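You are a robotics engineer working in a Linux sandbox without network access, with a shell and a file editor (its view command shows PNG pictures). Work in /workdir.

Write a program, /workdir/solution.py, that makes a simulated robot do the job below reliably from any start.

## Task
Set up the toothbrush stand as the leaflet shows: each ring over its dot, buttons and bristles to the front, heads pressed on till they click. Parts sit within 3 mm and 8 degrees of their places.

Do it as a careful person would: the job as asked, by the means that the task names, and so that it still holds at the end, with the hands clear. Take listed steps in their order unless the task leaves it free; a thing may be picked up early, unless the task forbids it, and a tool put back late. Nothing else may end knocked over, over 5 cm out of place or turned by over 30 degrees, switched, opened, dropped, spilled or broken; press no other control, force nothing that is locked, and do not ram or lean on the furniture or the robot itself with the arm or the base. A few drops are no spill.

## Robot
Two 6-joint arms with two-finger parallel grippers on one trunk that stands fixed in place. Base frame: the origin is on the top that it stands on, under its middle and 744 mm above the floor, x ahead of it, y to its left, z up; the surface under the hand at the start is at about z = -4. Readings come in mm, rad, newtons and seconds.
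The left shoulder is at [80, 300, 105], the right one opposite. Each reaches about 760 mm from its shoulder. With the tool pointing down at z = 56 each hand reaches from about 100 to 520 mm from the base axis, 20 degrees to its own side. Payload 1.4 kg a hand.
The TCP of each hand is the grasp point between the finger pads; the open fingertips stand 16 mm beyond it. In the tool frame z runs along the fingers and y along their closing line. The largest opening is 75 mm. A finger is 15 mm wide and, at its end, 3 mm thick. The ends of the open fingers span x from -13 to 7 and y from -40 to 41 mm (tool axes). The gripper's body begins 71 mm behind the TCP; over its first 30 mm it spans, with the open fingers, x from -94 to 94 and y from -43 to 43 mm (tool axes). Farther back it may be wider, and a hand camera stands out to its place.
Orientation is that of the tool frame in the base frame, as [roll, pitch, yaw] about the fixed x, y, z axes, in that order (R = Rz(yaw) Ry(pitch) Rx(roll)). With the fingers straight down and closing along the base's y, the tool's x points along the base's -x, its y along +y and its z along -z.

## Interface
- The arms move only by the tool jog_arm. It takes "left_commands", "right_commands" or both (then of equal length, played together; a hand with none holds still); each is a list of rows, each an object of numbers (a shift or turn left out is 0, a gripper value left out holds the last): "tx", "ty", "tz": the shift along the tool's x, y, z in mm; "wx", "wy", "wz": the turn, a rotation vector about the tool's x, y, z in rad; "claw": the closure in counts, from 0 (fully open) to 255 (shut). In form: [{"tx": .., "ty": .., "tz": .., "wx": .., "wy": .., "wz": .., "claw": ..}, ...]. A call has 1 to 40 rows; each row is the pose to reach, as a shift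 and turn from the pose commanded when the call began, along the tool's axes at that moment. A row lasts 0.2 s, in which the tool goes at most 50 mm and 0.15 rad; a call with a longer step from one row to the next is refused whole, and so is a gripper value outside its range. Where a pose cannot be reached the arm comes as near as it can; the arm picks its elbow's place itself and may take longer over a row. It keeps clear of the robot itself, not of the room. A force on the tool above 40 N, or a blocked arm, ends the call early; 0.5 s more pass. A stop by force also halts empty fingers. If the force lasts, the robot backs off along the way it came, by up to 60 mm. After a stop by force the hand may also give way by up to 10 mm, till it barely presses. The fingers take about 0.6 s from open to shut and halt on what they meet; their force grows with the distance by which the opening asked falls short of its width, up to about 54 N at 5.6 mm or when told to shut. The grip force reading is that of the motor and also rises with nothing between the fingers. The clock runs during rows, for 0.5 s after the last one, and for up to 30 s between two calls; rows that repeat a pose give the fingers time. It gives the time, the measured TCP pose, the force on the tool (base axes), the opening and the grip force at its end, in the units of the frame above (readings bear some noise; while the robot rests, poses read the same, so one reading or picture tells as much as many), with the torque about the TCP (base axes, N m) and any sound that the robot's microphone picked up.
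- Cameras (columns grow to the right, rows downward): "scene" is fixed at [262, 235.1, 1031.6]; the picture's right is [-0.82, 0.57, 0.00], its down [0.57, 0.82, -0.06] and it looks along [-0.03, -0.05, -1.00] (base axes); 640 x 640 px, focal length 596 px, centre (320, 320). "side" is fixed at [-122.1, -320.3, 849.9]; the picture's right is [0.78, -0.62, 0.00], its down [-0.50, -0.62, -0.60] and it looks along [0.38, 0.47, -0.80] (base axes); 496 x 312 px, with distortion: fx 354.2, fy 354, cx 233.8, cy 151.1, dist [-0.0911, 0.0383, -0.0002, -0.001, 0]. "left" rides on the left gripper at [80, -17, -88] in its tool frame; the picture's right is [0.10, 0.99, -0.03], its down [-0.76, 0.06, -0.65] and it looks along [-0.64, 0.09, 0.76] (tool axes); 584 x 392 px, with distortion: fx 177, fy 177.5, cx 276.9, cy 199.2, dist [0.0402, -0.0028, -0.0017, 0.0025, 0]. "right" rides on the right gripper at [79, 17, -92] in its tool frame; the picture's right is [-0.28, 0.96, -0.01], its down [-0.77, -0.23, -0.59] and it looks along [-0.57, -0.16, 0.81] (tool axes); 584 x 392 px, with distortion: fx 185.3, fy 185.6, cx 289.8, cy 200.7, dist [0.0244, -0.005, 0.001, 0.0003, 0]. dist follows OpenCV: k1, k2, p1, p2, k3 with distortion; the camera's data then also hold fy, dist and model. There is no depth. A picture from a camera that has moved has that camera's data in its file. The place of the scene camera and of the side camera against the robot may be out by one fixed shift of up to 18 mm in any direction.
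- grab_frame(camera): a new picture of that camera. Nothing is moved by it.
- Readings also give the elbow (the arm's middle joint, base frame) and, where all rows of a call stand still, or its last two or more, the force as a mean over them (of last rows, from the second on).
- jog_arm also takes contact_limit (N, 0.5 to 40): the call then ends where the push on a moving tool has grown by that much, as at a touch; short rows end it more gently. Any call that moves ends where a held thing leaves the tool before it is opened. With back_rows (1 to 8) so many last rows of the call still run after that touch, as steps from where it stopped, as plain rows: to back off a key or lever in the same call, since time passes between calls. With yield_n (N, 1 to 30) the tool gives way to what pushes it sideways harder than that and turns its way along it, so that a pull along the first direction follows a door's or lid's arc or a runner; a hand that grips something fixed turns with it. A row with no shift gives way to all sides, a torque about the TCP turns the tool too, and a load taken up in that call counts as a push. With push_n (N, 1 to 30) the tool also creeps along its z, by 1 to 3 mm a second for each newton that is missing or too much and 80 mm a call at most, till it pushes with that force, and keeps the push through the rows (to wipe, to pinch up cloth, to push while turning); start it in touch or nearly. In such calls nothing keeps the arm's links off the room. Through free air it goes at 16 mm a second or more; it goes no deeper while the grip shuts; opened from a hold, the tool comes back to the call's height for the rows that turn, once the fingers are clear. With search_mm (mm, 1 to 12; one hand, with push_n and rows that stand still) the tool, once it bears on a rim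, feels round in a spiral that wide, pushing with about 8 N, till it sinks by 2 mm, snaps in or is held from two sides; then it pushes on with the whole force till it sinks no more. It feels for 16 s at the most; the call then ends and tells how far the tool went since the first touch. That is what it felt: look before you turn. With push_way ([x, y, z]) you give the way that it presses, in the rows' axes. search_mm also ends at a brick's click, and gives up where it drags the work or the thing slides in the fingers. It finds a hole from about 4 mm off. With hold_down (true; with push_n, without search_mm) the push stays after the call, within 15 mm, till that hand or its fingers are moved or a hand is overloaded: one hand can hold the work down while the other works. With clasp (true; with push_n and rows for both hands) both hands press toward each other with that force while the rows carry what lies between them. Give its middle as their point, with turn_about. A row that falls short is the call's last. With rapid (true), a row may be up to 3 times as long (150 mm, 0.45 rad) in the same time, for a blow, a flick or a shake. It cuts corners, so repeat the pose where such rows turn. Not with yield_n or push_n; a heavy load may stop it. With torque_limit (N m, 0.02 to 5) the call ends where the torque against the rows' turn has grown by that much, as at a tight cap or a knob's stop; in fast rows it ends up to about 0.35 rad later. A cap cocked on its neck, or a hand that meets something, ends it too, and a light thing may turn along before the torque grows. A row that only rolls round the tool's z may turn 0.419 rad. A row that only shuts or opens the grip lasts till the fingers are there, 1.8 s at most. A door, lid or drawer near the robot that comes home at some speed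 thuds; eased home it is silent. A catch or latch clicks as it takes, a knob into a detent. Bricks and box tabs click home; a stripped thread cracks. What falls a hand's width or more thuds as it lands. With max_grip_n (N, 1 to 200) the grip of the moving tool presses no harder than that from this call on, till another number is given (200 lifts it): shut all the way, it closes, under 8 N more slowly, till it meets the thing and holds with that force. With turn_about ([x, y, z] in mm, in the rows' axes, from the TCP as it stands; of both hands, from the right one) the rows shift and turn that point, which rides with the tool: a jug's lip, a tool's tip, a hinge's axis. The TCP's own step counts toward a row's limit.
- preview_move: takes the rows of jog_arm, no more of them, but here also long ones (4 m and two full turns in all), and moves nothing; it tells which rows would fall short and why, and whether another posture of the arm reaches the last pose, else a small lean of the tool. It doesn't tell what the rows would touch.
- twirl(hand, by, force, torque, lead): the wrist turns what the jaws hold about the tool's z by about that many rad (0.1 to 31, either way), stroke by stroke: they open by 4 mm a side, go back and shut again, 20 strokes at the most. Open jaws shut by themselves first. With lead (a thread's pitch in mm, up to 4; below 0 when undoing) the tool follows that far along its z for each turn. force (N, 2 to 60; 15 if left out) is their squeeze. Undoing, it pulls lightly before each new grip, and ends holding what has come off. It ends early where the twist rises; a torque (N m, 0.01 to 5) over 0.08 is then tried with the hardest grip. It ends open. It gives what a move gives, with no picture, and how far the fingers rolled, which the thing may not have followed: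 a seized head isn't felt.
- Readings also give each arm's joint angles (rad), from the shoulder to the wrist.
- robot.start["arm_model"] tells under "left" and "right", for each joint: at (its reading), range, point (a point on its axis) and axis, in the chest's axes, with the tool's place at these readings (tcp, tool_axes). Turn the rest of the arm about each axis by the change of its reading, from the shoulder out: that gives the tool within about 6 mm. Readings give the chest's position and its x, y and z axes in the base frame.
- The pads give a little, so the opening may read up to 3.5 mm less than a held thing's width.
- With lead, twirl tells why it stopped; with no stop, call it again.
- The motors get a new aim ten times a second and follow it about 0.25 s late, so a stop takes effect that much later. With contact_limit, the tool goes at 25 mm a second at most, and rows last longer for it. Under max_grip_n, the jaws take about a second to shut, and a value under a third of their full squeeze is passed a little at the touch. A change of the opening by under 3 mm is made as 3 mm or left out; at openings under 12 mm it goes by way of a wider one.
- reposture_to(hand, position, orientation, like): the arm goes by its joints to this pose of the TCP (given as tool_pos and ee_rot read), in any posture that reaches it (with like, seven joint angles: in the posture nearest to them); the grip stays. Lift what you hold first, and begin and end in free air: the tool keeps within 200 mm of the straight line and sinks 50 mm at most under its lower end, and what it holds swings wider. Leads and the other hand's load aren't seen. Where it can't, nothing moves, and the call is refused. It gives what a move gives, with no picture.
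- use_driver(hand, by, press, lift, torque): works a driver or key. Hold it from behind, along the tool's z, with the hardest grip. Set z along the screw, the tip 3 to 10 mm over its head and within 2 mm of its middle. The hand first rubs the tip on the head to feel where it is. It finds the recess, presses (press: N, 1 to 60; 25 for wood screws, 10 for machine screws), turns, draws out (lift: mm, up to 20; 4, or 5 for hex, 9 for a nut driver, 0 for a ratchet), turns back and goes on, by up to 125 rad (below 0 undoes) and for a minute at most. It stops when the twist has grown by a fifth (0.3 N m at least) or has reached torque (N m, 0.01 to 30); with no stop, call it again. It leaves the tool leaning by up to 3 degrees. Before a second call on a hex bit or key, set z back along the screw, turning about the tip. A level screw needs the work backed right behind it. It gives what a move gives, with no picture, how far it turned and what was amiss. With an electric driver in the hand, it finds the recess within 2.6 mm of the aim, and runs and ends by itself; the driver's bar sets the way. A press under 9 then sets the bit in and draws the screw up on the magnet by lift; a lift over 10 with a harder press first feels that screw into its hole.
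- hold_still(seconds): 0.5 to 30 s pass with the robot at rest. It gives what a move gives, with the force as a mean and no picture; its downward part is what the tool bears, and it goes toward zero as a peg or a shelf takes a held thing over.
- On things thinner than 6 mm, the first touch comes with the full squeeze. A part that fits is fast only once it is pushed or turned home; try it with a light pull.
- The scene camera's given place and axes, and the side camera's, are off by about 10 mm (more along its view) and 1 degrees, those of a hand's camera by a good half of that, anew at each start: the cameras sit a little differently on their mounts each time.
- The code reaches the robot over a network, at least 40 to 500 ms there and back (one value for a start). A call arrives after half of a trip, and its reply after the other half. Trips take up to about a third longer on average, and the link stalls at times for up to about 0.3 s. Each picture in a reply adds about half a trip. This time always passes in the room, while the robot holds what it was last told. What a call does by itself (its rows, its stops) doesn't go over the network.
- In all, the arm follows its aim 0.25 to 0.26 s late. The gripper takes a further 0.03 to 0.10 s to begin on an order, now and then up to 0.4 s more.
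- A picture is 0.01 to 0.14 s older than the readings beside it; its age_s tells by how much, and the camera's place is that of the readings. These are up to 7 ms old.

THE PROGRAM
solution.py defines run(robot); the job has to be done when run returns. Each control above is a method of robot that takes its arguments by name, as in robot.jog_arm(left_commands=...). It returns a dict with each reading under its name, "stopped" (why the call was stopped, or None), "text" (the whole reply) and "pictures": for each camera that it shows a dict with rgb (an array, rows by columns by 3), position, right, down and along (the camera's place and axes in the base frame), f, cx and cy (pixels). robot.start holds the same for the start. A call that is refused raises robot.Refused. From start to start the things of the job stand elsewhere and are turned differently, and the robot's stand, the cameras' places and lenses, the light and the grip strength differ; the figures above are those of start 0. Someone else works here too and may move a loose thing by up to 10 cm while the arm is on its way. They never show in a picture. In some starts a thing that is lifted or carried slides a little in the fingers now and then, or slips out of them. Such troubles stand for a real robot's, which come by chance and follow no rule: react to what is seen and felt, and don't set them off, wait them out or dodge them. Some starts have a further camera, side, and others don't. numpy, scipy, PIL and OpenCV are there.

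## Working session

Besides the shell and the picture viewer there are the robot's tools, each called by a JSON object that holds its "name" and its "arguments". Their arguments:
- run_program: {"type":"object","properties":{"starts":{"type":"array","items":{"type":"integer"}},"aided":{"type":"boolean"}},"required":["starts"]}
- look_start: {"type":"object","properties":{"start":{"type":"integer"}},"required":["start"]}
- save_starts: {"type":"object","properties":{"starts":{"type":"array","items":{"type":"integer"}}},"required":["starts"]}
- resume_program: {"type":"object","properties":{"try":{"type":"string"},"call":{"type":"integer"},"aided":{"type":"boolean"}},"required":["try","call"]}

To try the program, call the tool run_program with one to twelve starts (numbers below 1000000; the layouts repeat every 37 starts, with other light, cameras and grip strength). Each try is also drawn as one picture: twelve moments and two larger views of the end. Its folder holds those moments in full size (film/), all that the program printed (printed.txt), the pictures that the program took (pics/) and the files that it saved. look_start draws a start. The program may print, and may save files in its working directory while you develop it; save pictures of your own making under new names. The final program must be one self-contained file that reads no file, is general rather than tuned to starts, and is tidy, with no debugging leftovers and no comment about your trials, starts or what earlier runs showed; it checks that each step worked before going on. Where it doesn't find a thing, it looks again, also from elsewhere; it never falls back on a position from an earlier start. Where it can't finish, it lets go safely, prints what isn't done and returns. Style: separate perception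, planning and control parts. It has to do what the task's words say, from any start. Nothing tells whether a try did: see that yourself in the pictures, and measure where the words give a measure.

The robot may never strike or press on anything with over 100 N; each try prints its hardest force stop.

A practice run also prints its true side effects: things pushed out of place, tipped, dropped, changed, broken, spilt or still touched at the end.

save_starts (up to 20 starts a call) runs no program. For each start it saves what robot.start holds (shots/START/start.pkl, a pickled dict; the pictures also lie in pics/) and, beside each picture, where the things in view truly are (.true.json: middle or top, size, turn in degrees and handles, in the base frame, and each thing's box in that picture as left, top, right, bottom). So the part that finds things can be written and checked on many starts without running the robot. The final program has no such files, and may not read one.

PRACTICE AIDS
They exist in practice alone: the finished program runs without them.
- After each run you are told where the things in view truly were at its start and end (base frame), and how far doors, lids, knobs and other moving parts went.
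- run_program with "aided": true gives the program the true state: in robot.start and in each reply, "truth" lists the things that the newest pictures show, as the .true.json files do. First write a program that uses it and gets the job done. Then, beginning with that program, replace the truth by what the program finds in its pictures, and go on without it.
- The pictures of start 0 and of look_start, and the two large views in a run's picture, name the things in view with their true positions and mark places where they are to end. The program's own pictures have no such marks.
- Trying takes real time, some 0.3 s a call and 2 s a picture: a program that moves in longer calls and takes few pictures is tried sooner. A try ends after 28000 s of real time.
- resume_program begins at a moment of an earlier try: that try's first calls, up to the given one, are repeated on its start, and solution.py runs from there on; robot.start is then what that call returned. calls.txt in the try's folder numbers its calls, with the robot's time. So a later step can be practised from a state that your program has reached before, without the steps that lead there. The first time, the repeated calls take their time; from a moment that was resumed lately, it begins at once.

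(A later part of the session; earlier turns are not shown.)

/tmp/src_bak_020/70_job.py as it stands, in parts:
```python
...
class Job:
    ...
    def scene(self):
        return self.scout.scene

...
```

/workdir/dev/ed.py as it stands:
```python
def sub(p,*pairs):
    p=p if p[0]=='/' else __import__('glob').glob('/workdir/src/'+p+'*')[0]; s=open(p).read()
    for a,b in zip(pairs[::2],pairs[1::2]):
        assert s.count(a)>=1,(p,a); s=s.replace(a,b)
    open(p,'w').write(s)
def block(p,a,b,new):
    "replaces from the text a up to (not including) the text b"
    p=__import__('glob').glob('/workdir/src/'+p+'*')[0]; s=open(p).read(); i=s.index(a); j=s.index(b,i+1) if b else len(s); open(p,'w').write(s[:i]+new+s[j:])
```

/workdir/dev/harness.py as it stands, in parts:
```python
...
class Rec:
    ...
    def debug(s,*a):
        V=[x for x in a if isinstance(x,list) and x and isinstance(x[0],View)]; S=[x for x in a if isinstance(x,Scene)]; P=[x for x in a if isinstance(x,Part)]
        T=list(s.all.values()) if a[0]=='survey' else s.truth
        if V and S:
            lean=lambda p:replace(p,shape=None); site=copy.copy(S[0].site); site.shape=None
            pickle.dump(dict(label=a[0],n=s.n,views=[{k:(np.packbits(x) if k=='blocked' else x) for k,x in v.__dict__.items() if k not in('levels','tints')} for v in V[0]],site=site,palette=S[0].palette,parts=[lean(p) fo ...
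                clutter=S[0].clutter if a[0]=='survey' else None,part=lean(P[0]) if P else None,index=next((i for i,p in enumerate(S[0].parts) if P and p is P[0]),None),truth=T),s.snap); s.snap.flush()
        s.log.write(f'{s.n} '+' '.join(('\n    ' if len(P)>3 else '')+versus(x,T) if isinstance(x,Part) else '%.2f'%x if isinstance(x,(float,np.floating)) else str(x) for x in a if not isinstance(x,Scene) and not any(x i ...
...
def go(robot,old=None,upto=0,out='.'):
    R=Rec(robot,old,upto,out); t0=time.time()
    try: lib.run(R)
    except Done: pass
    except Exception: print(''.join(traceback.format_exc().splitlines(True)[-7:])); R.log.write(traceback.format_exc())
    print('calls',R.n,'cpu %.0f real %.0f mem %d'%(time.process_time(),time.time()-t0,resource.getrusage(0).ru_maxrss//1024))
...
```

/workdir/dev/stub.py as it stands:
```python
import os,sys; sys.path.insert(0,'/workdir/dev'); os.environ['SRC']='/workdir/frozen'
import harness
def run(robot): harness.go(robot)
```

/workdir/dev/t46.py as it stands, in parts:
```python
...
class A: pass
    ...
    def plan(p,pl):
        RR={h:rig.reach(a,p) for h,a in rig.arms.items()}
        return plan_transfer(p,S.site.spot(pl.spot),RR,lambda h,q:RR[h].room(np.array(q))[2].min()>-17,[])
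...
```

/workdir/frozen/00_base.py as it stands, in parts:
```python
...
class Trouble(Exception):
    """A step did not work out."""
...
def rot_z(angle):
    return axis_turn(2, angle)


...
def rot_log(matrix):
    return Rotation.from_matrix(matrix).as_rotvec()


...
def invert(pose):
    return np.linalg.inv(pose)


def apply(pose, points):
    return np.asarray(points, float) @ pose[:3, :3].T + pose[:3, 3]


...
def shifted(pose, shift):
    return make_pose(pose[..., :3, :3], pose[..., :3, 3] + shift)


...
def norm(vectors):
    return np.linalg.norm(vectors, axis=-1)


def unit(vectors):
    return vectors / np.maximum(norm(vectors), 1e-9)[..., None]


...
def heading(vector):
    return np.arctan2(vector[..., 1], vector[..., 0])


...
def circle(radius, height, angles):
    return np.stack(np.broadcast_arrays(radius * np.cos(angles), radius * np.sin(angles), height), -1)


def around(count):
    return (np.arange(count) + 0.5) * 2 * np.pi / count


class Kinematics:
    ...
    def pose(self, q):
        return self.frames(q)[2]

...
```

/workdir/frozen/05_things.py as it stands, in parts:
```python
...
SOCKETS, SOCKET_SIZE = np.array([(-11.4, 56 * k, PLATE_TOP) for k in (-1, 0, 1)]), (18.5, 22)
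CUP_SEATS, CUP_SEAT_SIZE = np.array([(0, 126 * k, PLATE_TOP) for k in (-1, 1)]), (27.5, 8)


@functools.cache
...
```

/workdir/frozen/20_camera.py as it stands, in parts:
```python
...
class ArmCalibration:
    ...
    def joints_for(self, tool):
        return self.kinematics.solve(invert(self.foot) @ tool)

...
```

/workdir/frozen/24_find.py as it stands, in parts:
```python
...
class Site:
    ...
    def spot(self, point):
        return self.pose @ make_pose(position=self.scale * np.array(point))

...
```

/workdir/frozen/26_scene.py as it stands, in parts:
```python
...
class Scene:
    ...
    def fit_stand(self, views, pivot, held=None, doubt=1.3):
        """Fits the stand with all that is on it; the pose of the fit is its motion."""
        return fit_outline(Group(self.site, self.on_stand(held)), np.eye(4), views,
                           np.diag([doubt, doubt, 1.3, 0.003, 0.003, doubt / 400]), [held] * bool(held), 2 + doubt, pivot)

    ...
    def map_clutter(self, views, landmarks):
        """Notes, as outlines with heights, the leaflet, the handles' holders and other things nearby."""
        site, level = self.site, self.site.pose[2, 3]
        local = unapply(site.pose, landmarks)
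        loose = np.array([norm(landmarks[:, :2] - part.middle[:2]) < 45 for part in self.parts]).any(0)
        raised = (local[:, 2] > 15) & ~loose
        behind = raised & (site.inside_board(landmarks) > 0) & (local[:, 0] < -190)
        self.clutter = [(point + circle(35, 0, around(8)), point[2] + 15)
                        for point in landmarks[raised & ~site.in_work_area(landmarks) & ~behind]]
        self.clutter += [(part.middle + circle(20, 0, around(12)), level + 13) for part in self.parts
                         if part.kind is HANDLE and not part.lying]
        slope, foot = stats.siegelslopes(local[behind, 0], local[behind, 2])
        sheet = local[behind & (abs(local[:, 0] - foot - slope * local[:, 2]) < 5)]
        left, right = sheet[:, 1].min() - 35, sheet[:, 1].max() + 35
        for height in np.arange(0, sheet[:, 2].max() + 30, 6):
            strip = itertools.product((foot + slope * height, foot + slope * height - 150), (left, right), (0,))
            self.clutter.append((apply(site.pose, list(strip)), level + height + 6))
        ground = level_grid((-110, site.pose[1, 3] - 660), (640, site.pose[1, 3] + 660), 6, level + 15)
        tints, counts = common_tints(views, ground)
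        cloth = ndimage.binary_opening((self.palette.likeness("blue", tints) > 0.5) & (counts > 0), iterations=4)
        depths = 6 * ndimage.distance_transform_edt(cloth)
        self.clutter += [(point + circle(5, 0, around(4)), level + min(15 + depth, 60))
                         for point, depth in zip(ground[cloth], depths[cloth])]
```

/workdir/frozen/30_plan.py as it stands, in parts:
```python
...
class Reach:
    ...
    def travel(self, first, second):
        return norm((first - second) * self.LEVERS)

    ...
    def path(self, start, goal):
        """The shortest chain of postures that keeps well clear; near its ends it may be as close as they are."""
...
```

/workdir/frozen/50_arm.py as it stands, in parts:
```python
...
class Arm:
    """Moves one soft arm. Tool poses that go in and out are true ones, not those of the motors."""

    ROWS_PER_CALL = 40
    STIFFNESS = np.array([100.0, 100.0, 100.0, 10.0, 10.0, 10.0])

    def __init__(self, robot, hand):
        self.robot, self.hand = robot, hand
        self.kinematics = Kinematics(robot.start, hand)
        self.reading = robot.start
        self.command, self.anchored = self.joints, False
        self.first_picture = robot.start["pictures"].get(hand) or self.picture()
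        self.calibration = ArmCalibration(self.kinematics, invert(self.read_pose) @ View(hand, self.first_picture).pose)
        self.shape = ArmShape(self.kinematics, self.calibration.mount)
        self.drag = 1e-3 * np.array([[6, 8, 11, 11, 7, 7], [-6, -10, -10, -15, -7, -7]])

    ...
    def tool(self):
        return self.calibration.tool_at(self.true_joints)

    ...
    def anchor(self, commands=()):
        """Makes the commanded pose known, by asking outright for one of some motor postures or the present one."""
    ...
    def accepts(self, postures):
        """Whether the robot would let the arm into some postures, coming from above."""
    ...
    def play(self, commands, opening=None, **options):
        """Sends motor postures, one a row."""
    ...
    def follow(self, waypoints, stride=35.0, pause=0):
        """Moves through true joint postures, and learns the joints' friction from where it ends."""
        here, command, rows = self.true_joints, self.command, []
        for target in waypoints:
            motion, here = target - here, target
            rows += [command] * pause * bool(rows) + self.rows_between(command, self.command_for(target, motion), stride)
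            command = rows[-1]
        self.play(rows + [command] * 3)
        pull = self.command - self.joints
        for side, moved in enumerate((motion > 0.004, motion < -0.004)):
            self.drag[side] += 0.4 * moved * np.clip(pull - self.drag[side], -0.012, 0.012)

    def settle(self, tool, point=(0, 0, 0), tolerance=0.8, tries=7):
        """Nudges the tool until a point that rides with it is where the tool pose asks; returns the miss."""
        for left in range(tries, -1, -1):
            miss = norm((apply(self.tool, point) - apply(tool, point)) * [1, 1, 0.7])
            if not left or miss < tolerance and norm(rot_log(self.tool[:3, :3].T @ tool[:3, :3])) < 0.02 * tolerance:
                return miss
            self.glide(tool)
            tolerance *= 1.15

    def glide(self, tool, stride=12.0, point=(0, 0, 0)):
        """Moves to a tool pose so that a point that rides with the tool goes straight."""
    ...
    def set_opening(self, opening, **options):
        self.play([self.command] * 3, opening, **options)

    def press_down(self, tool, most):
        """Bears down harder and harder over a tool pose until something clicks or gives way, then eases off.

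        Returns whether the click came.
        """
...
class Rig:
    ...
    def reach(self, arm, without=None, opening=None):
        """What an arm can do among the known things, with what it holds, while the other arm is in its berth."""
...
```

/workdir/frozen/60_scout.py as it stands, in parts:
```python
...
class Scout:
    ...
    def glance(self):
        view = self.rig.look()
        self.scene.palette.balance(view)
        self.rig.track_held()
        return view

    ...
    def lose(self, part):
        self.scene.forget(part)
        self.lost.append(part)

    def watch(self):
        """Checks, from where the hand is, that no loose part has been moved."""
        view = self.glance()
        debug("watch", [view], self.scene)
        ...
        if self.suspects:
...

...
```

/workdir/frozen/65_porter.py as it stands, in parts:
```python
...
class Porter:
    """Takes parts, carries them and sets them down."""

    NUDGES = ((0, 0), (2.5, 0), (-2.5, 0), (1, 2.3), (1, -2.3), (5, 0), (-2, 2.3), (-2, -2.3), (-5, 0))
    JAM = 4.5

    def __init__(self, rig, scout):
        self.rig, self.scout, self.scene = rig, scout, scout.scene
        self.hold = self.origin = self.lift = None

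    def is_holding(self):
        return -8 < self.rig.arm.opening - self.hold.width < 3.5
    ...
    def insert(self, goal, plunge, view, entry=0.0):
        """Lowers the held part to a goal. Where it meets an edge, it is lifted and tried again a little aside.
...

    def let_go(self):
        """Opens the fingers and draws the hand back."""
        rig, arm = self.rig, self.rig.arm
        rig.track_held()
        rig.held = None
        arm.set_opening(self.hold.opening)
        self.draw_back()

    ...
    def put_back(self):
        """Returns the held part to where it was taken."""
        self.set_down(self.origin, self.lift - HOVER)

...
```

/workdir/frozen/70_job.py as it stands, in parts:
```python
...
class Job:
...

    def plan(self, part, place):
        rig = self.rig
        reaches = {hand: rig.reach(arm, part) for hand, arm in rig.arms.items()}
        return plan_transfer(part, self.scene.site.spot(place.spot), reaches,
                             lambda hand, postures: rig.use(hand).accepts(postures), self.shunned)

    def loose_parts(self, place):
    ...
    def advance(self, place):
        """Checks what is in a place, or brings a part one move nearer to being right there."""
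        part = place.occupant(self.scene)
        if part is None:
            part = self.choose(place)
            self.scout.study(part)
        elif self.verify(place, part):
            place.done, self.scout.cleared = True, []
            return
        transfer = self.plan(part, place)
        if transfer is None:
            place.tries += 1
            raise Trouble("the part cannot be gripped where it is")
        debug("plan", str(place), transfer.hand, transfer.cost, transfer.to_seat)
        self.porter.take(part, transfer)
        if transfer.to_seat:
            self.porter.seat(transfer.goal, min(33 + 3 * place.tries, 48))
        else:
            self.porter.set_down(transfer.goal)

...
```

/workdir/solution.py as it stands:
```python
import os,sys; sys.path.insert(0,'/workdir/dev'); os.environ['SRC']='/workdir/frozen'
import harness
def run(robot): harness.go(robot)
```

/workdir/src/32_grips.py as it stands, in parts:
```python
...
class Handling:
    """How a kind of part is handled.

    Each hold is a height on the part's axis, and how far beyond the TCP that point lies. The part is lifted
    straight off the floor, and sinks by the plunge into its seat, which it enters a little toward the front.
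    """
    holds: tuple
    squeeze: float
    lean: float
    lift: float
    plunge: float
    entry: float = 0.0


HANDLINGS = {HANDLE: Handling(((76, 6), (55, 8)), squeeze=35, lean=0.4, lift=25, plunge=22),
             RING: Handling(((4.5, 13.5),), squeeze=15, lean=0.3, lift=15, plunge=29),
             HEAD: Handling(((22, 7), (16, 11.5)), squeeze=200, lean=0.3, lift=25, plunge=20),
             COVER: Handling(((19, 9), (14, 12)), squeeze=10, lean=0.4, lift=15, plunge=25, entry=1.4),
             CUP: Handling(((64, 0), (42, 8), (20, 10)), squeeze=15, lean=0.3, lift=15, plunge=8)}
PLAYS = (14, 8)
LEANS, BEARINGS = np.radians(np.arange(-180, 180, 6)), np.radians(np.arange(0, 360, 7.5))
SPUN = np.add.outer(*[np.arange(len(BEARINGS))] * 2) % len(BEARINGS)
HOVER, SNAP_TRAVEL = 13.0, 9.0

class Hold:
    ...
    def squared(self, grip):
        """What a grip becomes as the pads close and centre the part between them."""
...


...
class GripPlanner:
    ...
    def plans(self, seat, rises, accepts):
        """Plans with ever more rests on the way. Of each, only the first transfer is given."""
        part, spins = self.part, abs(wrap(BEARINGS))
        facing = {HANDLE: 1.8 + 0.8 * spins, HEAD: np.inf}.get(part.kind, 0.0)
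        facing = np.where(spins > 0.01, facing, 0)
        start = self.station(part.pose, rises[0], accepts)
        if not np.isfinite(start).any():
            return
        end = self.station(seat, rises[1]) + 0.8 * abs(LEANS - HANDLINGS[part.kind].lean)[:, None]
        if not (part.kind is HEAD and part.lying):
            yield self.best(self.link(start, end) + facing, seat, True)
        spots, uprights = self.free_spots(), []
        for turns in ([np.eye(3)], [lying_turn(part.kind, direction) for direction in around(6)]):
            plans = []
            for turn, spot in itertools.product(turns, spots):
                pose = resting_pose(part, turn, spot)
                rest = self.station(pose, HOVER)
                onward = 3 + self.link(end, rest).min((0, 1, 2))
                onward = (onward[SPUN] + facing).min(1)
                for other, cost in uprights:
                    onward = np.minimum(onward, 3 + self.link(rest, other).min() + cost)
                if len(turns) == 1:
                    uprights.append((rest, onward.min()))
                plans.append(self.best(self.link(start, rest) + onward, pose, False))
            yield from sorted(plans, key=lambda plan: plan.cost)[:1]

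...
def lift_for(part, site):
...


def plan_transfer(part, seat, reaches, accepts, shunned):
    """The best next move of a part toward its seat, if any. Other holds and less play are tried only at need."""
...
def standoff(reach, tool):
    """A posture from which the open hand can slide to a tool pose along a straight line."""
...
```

```bash
cd /workdir
python - <<'E'
import sys; sys.path.insert(0,'dev')
from ed import *
sub('05',"CUP_SEATS, CUP_SEAT_SIZE = np.array([(0, 126 * k, PLATE_TOP) for k in (-1, 1)]), (27.5, 8)\n",
"CUP_SEATS, CUP_SEAT_SIZE = np.array([(0, 126 * k, PLATE_TOP) for k in (-1, 1)]), (27.5, 8)\nPEGS_FROM_BOARD_CORNER, PEG_SIZE = np.array([(-57 - 75 * k, -45, 0) for k in range(3)]), (4.5, 10)\n")
sub('26',"the leaflet, the handles' holders and other things nearby","the leaflet, the board's holders and pegs, and other things nearby",
"        slope, foot = stats","""        corner = np.array([site.board_edges[0], site.board_edges[2], 0])
        pegs = corner + site.scale * (PEGS_FROM_BOARD_CORNER[:, None] + circle(*PEG_SIZE, around(8)))
        self.clutter += [(peg, peg[0, 2]) for peg in apply(site.board_pose, pegs)]
        slope, foot = stats""")
block('32','    straight off the floor, and sinks','PLAYS =','''    straight off the floor, and sinks by the plunge into its seat, which it enters a little toward the front.
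    Once it is lower than the catch, it may be let go.
    """
    holds: tuple
    squeeze: float
    lean: float
    lift: float
    plunge: float
    catch: float
    entry: float = 0.0


HANDLINGS = {HANDLE: Handling(((76, 6), (55, 8)), squeeze=35, lean=0.4, lift=30, plunge=22, catch=15),
             RING: Handling(((4.5, 13.5),), squeeze=22, lean=0.3, lift=15, plunge=29, catch=7),
             HEAD: Handling(((11, 10.5), (20, 10.5)), squeeze=200, lean=0.3, lift=25, plunge=20, catch=0),
             COVER: Handling(((19, 9), (14, 12)), squeeze=10, lean=0.4, lift=15, plunge=25, catch=12, entry=1.4),
             CUP: Handling(((64, 0), (42, 8), (20, 10)), squeeze=15, lean=0.3, lift=15, plunge=8, catch=2)}
''')
sub('32',"HOVER, SNAP_TRAVEL = 13.0, 9.0","HOVER, SNAP_TRAVEL = 15.0, 9.0")
sub('50',"    STIFFNESS = np.array([100.0, 100.0, 100.0, 10.0, 10.0, 10.0])\n","    STIFFNESS = np.array([100.0, 100.0, 100.0, 10.0, 10.0, 10.0])\n    USUAL_DRAG = 1e-3 * np.array([[6, 9, 12, 11, 10, 8], [-6, -10, -13, -14, -10, -8]])\n",
"self.drag = 1e-3 * np.array([[6, 8, 11, 11, 7, 7], [-6, -10, -10, -15, -7, -7]])","self.drag = self.USUAL_DRAG",
"""        pull = self.command - self.joints
        for side, moved in enumerate((motion > 0.004, motion < -0.004)):
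            self.drag[side] += 0.4 * moved * np.clip(pull - self.drag[side], -0.012, 0.012)
""","""        surprise = np.clip(self.command - self.joints - self.drag, -0.012, 0.012) * [motion > 0.004, motion < -0.004]
        self.drag = self.USUAL_DRAG * np.clip((self.drag + 0.4 * surprise) / self.USUAL_DRAG, 0.25, 1.7)
""",
"""        self.play([self.command] * 3, opening, **options)
""","""        try:
            self.play([self.command] * 3, opening, **options)
        except Trouble:
            self.anchor()
            self.play([self.command] * 3, opening, **options)
""",
"""            miss = norm((apply(self.tool, point) - apply(tool, point)) * [1, 1, 0.7])
            if not left or miss < tolerance and norm(rot_log(self.tool[:3, :3].T @ tool[:3, :3])) < 0.02 * tolerance:
                return miss
""","""            miss = norm((apply(self.tool, point) - apply(tool, point)) * [1, 1, 0.7])
            turn = norm(rot_log(self.tool[:3, :3].T @ tool[:3, :3]))
            if not left or max(miss, 50 * turn) < tolerance or miss > 5 and left < tries - 1:
                return miss
""")
block('65','    NUDGES =','    def let_go','''    NUDGES = ((0, 0), (-2.5, 0), (2.5, 0), (0, 2.3), (0, -2.3), (-4.5, 0), (4.5, 0))
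    JAM = np.array([6.0, 6.0, 4.5])

    def __init__(self, rig, scout):
        self.rig, self.scout, self.scene = rig, scout, scout.scene
        self.hold = self.origin = self.lift = None

    def is_holding(self):
        return -8 < self.rig.arm.opening - self.hold.width < 3.5

    def take(self, part, transfer):
        """Grips a part and lifts it clear."""
        rig, arm = self.rig, self.rig.use(transfer.hand)
        self.hold, tool, tips = transfer.hold, part.pose @ transfer.grip, (0, 0, 12)
        if arm.opening > self.hold.opening + 3:
            arm.set_opening(self.hold.opening)
        rig.travel(standoff(rig.reach(arm, opening=self.hold.opening), tool))
        arm.set_opening(self.hold.opening)
        self.scout.watch()
        arm.settle(shifted(tool, 5 * UP), tips, tries=6)
        miss = arm.settle(tool, tips, 1.2, tries=2)
        debug("at grip", [self.scout.glance()], self.scene, part, miss, arm.force)
        if miss > 5:
            raise Trouble(f"the fingers do not get to the {part}")
        arm.set_opening(-1, max_grip_n=HANDLINGS[part.kind].squeeze)
        debug("gripped", arm.opening, self.hold.width, arm.force)
        if not self.is_holding():
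            self.scout.lose(part)
            self.let_go()
            raise Trouble(f"the fingers missed the {part}")
        rig.held, rig.grip = part, self.hold.squared(invert(part.pose) @ arm.tool)
        self.origin, self.lift = part.pose, lift_for(part, self.scene.site)
        arm.glide(shifted(arm.tool, self.lift * UP))
        debug("lifted", part)

    def hover(self, goal, height):
        """Carries the held part to above a goal."""
        rig = self.rig
        rig.travel(rig.arm.calibration.joints_for(shifted(goal @ rig.grip, height * UP)))
        if not self.is_holding():
            raise Trouble(f"the {rig.held} has slipped")

    def lower(self, goal, plunge, entry=np.zeros(3)):
        """Lowers the held part step by step. Where it is held up, the hand eases off and that height is returned."""
        arm, foot = self.rig.arm, invert(self.rig.grip)[:3, 3]
        heights = np.r_[plunge + 8, plunge + 2.5, np.linspace(plunge - 2, -0.5, int(plunge / 9.5) + 2)[plunge < 3:]]
        for step, height in enumerate(heights):
            aim = shifted(goal @ self.rig.grip, height * UP + entry * (height > plunge / 2))
            arm.glide(aim, 6, foot)
            if step == 1:
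                arm.settle(aim, foot, tries=5)
            miss = apply(arm.tool, foot) - apply(aim, foot)
            debug("   lower", height, miss, arm.force)
            if norm(np.maximum(miss, [-99, -99, 0]) * [step > 0, step > 0, 1] / self.JAM) > 1:
                arm.glide(shifted(aim, miss[2] * UP), 6, foot)
                return height + miss[2]
        return 0.0

    def set_down(self, pose, lift=HOVER):
        self.hover(pose, lift)
        self.lower(pose, lift - HOVER)
        self.let_go()

    def sight(self, goal):
        """A seat as the hand's camera sees it from above, and the direction of that view."""
        view, part = self.scout.glance(), self.rig.held
        view.doubt, foot = 0.05, part.pose[:3, 3]
        debug("hover", [view], self.scene, part, self.rig.arm.opening)
        fit = self.scene.fit_stand([view], foot, part)
        if fit.support < 0.4 and self.scene.site not in self.scout.cleared:
            raise Trouble("the stand seems to have been moved")
        shift, ray = (apply(fit.pose, foot) - foot) * (fit.support >= 0.4), unit(foot - view.eye)
        debug("   target", fit.support, fit.seen, shift, shift @ ray)
        return shifted(goal, shift - 0.5 * (shift @ ray) * ray), heading(ray)

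    def seat(self, goal):
        """Puts the held part in its seat; a head is pressed until it clicks.

        Where that fails, the part is lifted and tried again a little aside.
        """
        arm, part = self.rig.arm, self.rig.held
        handling, loose = HANDLINGS[part.kind], SNAP_TRAVEL * (part.kind is HEAD)
        self.hover(goal, handling.plunge + HOVER)
        goal, direction = self.sight(goal)
        for count, nudge in enumerate(self.NUDGES):
            aim = shifted(goal, rot_z(direction) @ np.r_[nudge, loose])
            if self.lower(aim, handling.plunge - loose, handling.entry * self.scene.site.pose[:3, 0]) <= handling.catch:
                debug("down", [self.scout.glance()], self.scene, part)
                if part.kind is not HEAD or arm.press_down(aim @ self.rig.grip, min(36 + 2 * count, 45)):
                    return self.let_go()
            debug("jam", [self.scout.glance()], self.scene, part)
            arm.glide(shifted(aim @ self.rig.grip, (handling.plunge - loose + HOVER) * UP))
        raise Trouble(f"the {part} does not go down")

''')
sub('65',"self.set_down(self.origin, self.lift - HOVER)","self.set_down(self.origin, self.lift)")
sub('70',"self.porter.seat(transfer.goal, min(33 + 3 * place.tries, 48))","self.porter.seat(transfer.goal)",
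"""    def plan(self, part, place):
        rig = self.rig
        reaches = {hand: rig.reach(arm, part) for hand, arm in rig.arms.items()}
        return plan_transfer(part, self.scene.site.spot(place.spot), reaches,
                             lambda hand, postures: rig.use(hand).accepts(postures), self.shunned)
""","""    def plan(self, part, place, accepts=None):
        reaches = {hand: self.rig.reach(arm, part) for hand, arm in self.rig.arms.items()}
        return plan_transfer(part, self.scene.site.spot(place.spot), reaches, accepts, self.shunned)
""","        transfer = self.plan(part, place)\n","        transfer = self.plan(part, place, lambda hand, postures: self.rig.use(hand).accepts(postures))\n")
sub('32',"""                onward = (onward[SPUN] + facing).min(1)
""","""                onward = (onward[SPUN] + facing).min(1) + (np.inf if part.kind is HEAD and len(turns) > 1 else 0)
""")
E
cd dev; (python t46.py 0 > /tmp/a0 2>&1 & python t46.py 1 > /tmp/a1 2>&1; wait; cat /tmp/a0 /tmp/a1 | sed 's/|ha [LR][0-3] //g; s/|ri [LR][0-3] //g' | cut -c1-250)
```

```text
t3 [1.0, -0.3] |he R5 |he R6 rest[140. -65.  35.] L2 |he R3 |co L1 |co R2 |co R2 |cu R1 |cu L8 rest[185. 580.  23.]LY L1 15s
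t1 [1.3, -0.0] |ri L4 |he L3 |he L3 |he R3 |co L1 |co L2 |co R2 |cu L1 |cu L1 9s
t4 [1.3, -0.6] |he R3 |he R3 |he R3 |co R2 |co R1 |co R2 |cu L1 |cu R1 8s
t9 [1.3, -0.3] |he R3 |he R3 |he R3 |co L2 |co R1 |co R1 |cu L1 |cu L1 8s
19 [1.3, -0.6] |he R7 |he R3 |he R7 rest[ 350. -140.   35.] R2 |co R2 |co R2 |co R4 |cu L1 |cu R1 17s
21 [1.3, -1.3] |he R3 |he R3 |he R6 rest[ 335. -185.   38.] R2 |co R2 |co R1 |co R1 |cu L1 |cu R1 10s
24 [1.3, -1.3] |ha L4 |he R3 |he R2 |he R7 |co R1 |co R1 |co R5 rest[ 350. -425.   19.] R1 |cu R1 |cu R1 9s
13 [1.3, -1.3] |he R3 |he R6 rest[ 275. -125.   35.] R2 |he R3 |co R2 |co R5 rest[ 230. -110.   13.] R1 |co R5 rest[ 380. -245.   11.]LY R2 |cu R1 |cu R1 15s
t2 [1.0, -0.6] |he R3 |he R4 |he R3 |co L1 |co R1 |co R1 |cu L1 |cu R1 8s
t5 [1.0, -0.3] |ha L4 |he R4 |he R6 |he R4 |co L2 |co R2 |co R3 |cu R1 |cu L1 10s
12 [1.3, -0.3] |ha L4 |ri L6 rest[335. 385.   7.] L3 |he L3 |he R3 |he R3 |co L1 |co L2 |co L6 rest[350. 295.  16.] L1 |cu L1 |cu L1 11s
20 [1.3, -1.3] |ha R5 |he R2 |he R4 |he R6 |co R1 |co R1 |co R1 |cu R1 |cu R1 7s
23 [1.3, -1.3] |ha R4 |he R3 |he R3 |he R3 |co R1 |co R1 |co R3 |cu R1 |cu R1 7s
30 [1.3, -1.3] |ha L4 |he R2 |he R3 |he R3 |co R1 |co R1 |co R6 rest[ 380. -245.   20.]LY R3 |cu L1 |cu R1 15s
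```

```bash
cd /workdir && wc -l src/*.py && cat dev/freeze.sh dev/harness.py dev/ed.py
```

```text
   207 src/00_base.py
   151 src/05_things.py
    87 src/10_robot_shape.py
   271 src/20_camera.py
    77 src/21_colour.py
    88 src/22_edges.py
   291 src/24_find.py
   150 src/26_scene.py
   177 src/30_plan.py
   245 src/32_grips.py
   264 src/50_arm.py
   201 src/60_scout.py
   129 src/65_porter.py
   132 src/70_job.py
  2470 total
cd /workdir; rm -rf frozen /tmp/stop; cp -r src frozen; cp dev/stub.py solution.py; [ -n "$1" ] && sed -i "s/go(robot)/go(robot,$1)/" solution.py; cat solution.py | tail -1
"dev: records a try (replies + snapshots), compares with the truth, and can replay the first calls of an earlier try"
import os; os.environ.setdefault('OMP_NUM_THREADS','1'); os.environ.setdefault('OPENBLAS_NUM_THREADS','1')
import sys,time,traceback,resource; sys.path.insert(0,'/workdir/dev')
import lib; from lib import *
cv2.setNumThreads(1)
def stream(f):
    f=open(f,'rb')
    while True:
        try: yield pickle.load(f)
        except (EOFError,pickle.UnpicklingError): return
LIMIT=850
class Done(BaseException): pass
class Rec:
    def __init__(s,robot,old=None,upto=0,out='.'):
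        s.r=robot; s.old=stream(f'/workdir/runs/{old}/calls.pkl') if old else None; s.upto=upto; s.n=0; s.f=open(out+'/calls.pkl','wb'); s.log=open(out+'/log.txt','w',buffering=1); s.snap=open(out+'/snaps.pkl','wb')
        s.start=next(s.old) if old else dict(robot.start); pickle.dump(s.start,s.f); s.Refused=robot.Refused if robot else type('Refused',(Exception,),{}); s.truth=s.start.get('truth',[]); s.all={}; lib.debug=s.debug
        s.said=0
        def say(*a):
            s.said+=1; s.debug('PRINT',*map(str,a))
            if s.said<7 or a[0][0] in 'NT': print(f'[{s.n}]',str(a[0])[:130])
        lib.print=say
    def __getattr__(s,name):
        def call(**k):
            if s.n<s.upto:
                try: n,k0,r=next(s.old)
                except StopIteration: raise Done()
                if n!=name or not same(k,k0): s.debug('DIVERGED',n,name); print('DIVERGED at',s.n,n,name); raise Done()
            elif s.r is None or s.n>LIMIT or os.path.exists("/tmp/stop"): raise Done()
            else: r=dict(getattr(s.r,name)(**k))
            s.n+=1; pickle.dump((name,k,r),s.f); s.f.flush(); s.truth=r.get('truth') or []
            if s.n<90:
                for t in s.truth: s.all[t['name'],tuple(t['centre'])]=t
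            if r.get('heard') or r.get('stopped'): s.debug('HEARD',str(r.get('heard')),str(r.get('stopped')))
            return r
        return call
    def debug(s,*a):
        V=[x for x in a if isinstance(x,list) and x and isinstance(x[0],View)]; S=[x for x in a if isinstance(x,Scene)]; P=[x for x in a if isinstance(x,Part)]
        T=list(s.all.values()) if a[0]=='survey' else s.truth
        if V and S:
            lean=lambda p:replace(p,shape=None); site=copy.copy(S[0].site); site.shape=None
            pickle.dump(dict(label=a[0],n=s.n,views=[{k:(np.packbits(x) if k=='blocked' else x) for k,x in v.__dict__.items() if k not in('levels','tints')} for v in V[0]],site=site,palette=S[0].palette,parts=[lean(p) for p in S[0].parts],
                clutter=S[0].clutter if a[0]=='survey' else None,part=lean(P[0]) if P else None,index=next((i for i,p in enumerate(S[0].parts) if P and p is P[0]),None),truth=T),s.snap); s.snap.flush()
        s.log.write(f'{s.n} '+' '.join(('\n    ' if len(P)>3 else '')+versus(x,T) if isinstance(x,Part) else '%.2f'%x if isinstance(x,(float,np.floating)) else str(x) for x in a if not isinstance(x,Scene) and not any(x is v for v in V))+'\n')
def same(a,b):
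    if isinstance(a,dict): return a.keys()==b.keys() and all(same(a[k],b[k]) for k in a)
    if isinstance(a,list): return len(a)==len(b) and all(same(x,y) for x,y in zip(a,b))
    return abs(a-b)<.02 if isinstance(a,float) else a==b
def nearest(p,T):
    c=[t for t in T if t['name'].endswith(p.kind.name)]
    return min(c,key=lambda t:norm(p.middle-t['centre'])) if c else None
def versus(p,T):
    t=nearest(p,T); o='%s %s y%.0f t%.0f s%.2f'%(p,p.middle.round().astype(int),np.degrees(heading(p.pose[:3,0])),np.degrees(np.arccos(np.clip(p.pose[2,2],-1,1))),p.score)
    if t: o+=' {d%s'%(p.middle-t['centre']).round(1)+(' dy%.0f'%np.degrees(wrap(heading(p.pose[:3,0])-np.radians(t['yaw']-90))) if p.kind.keyed else '')+' t%s}'%t['tilt']
    return o
def snaps(run,labels=None):
    for e in stream(f'/workdir/runs/{run}/snaps.pkl'):
        if labels and not e['label'].startswith(labels): continue
        V=[]
        for d in e['views']:
            v=View.__new__(View); v.__dict__.update(d); v.blocked=np.unpackbits(v.blocked)[:v.rgb.size//3].reshape(v.rgb.shape[:2])>0; e['palette'].balance(v); V.append(v)
        site=e['site']; site.shape=stand_shape(site.scale); S=Scene(site,e['palette']); S.parts=e['parts']; S.clutter=e['clutter']
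        for p in S.parts+[e['part']]*(e['part'] is not None): p.shape=part_shape(p.kind,site.scale)
        yield e['label'],e['n'],V,S,(S.parts[e['index']] if e['index'] is not None else e['part']),e['truth']
def go(robot,old=None,upto=0,out='.'):
    R=Rec(robot,old,upto,out); t0=time.time()
    try: lib.run(R)
    except Done: pass
    except Exception: print(''.join(traceback.format_exc().splitlines(True)[-7:])); R.log.write(traceback.format_exc())
    print('calls',R.n,'cpu %.0f real %.0f mem %d'%(time.process_time(),time.time()-t0,resource.getrusage(0).ru_maxrss//1024))
if __name__=='__main__':
    os.makedirs('/tmp/replay',exist_ok=True); go(None,sys.argv[1],int(sys.argv[2]) if len(sys.argv)>2 else 10**6,'/tmp/replay')
def sub(p,*pairs):
    p=p if p[0]=='/' else __import__('glob').glob('/workdir/src/'+p+'*')[0]; s=open(p).read()
    for a,b in zip(pairs[::2],pairs[1::2]):
        assert s.count(a)>=1,(p,a); s=s.replace(a,b)
    open(p,'w').write(s)
def block(p,a,b,new):
    "replaces from the text a up to (not including) the text b"
    p=__import__('glob').glob('/workdir/src/'+p+'*')[0]; s=open(p).read(); i=s.index(a); j=s.index(b,i+1) if b else len(s); open(p,'w').write(s[:i]+new+s[j:])
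```

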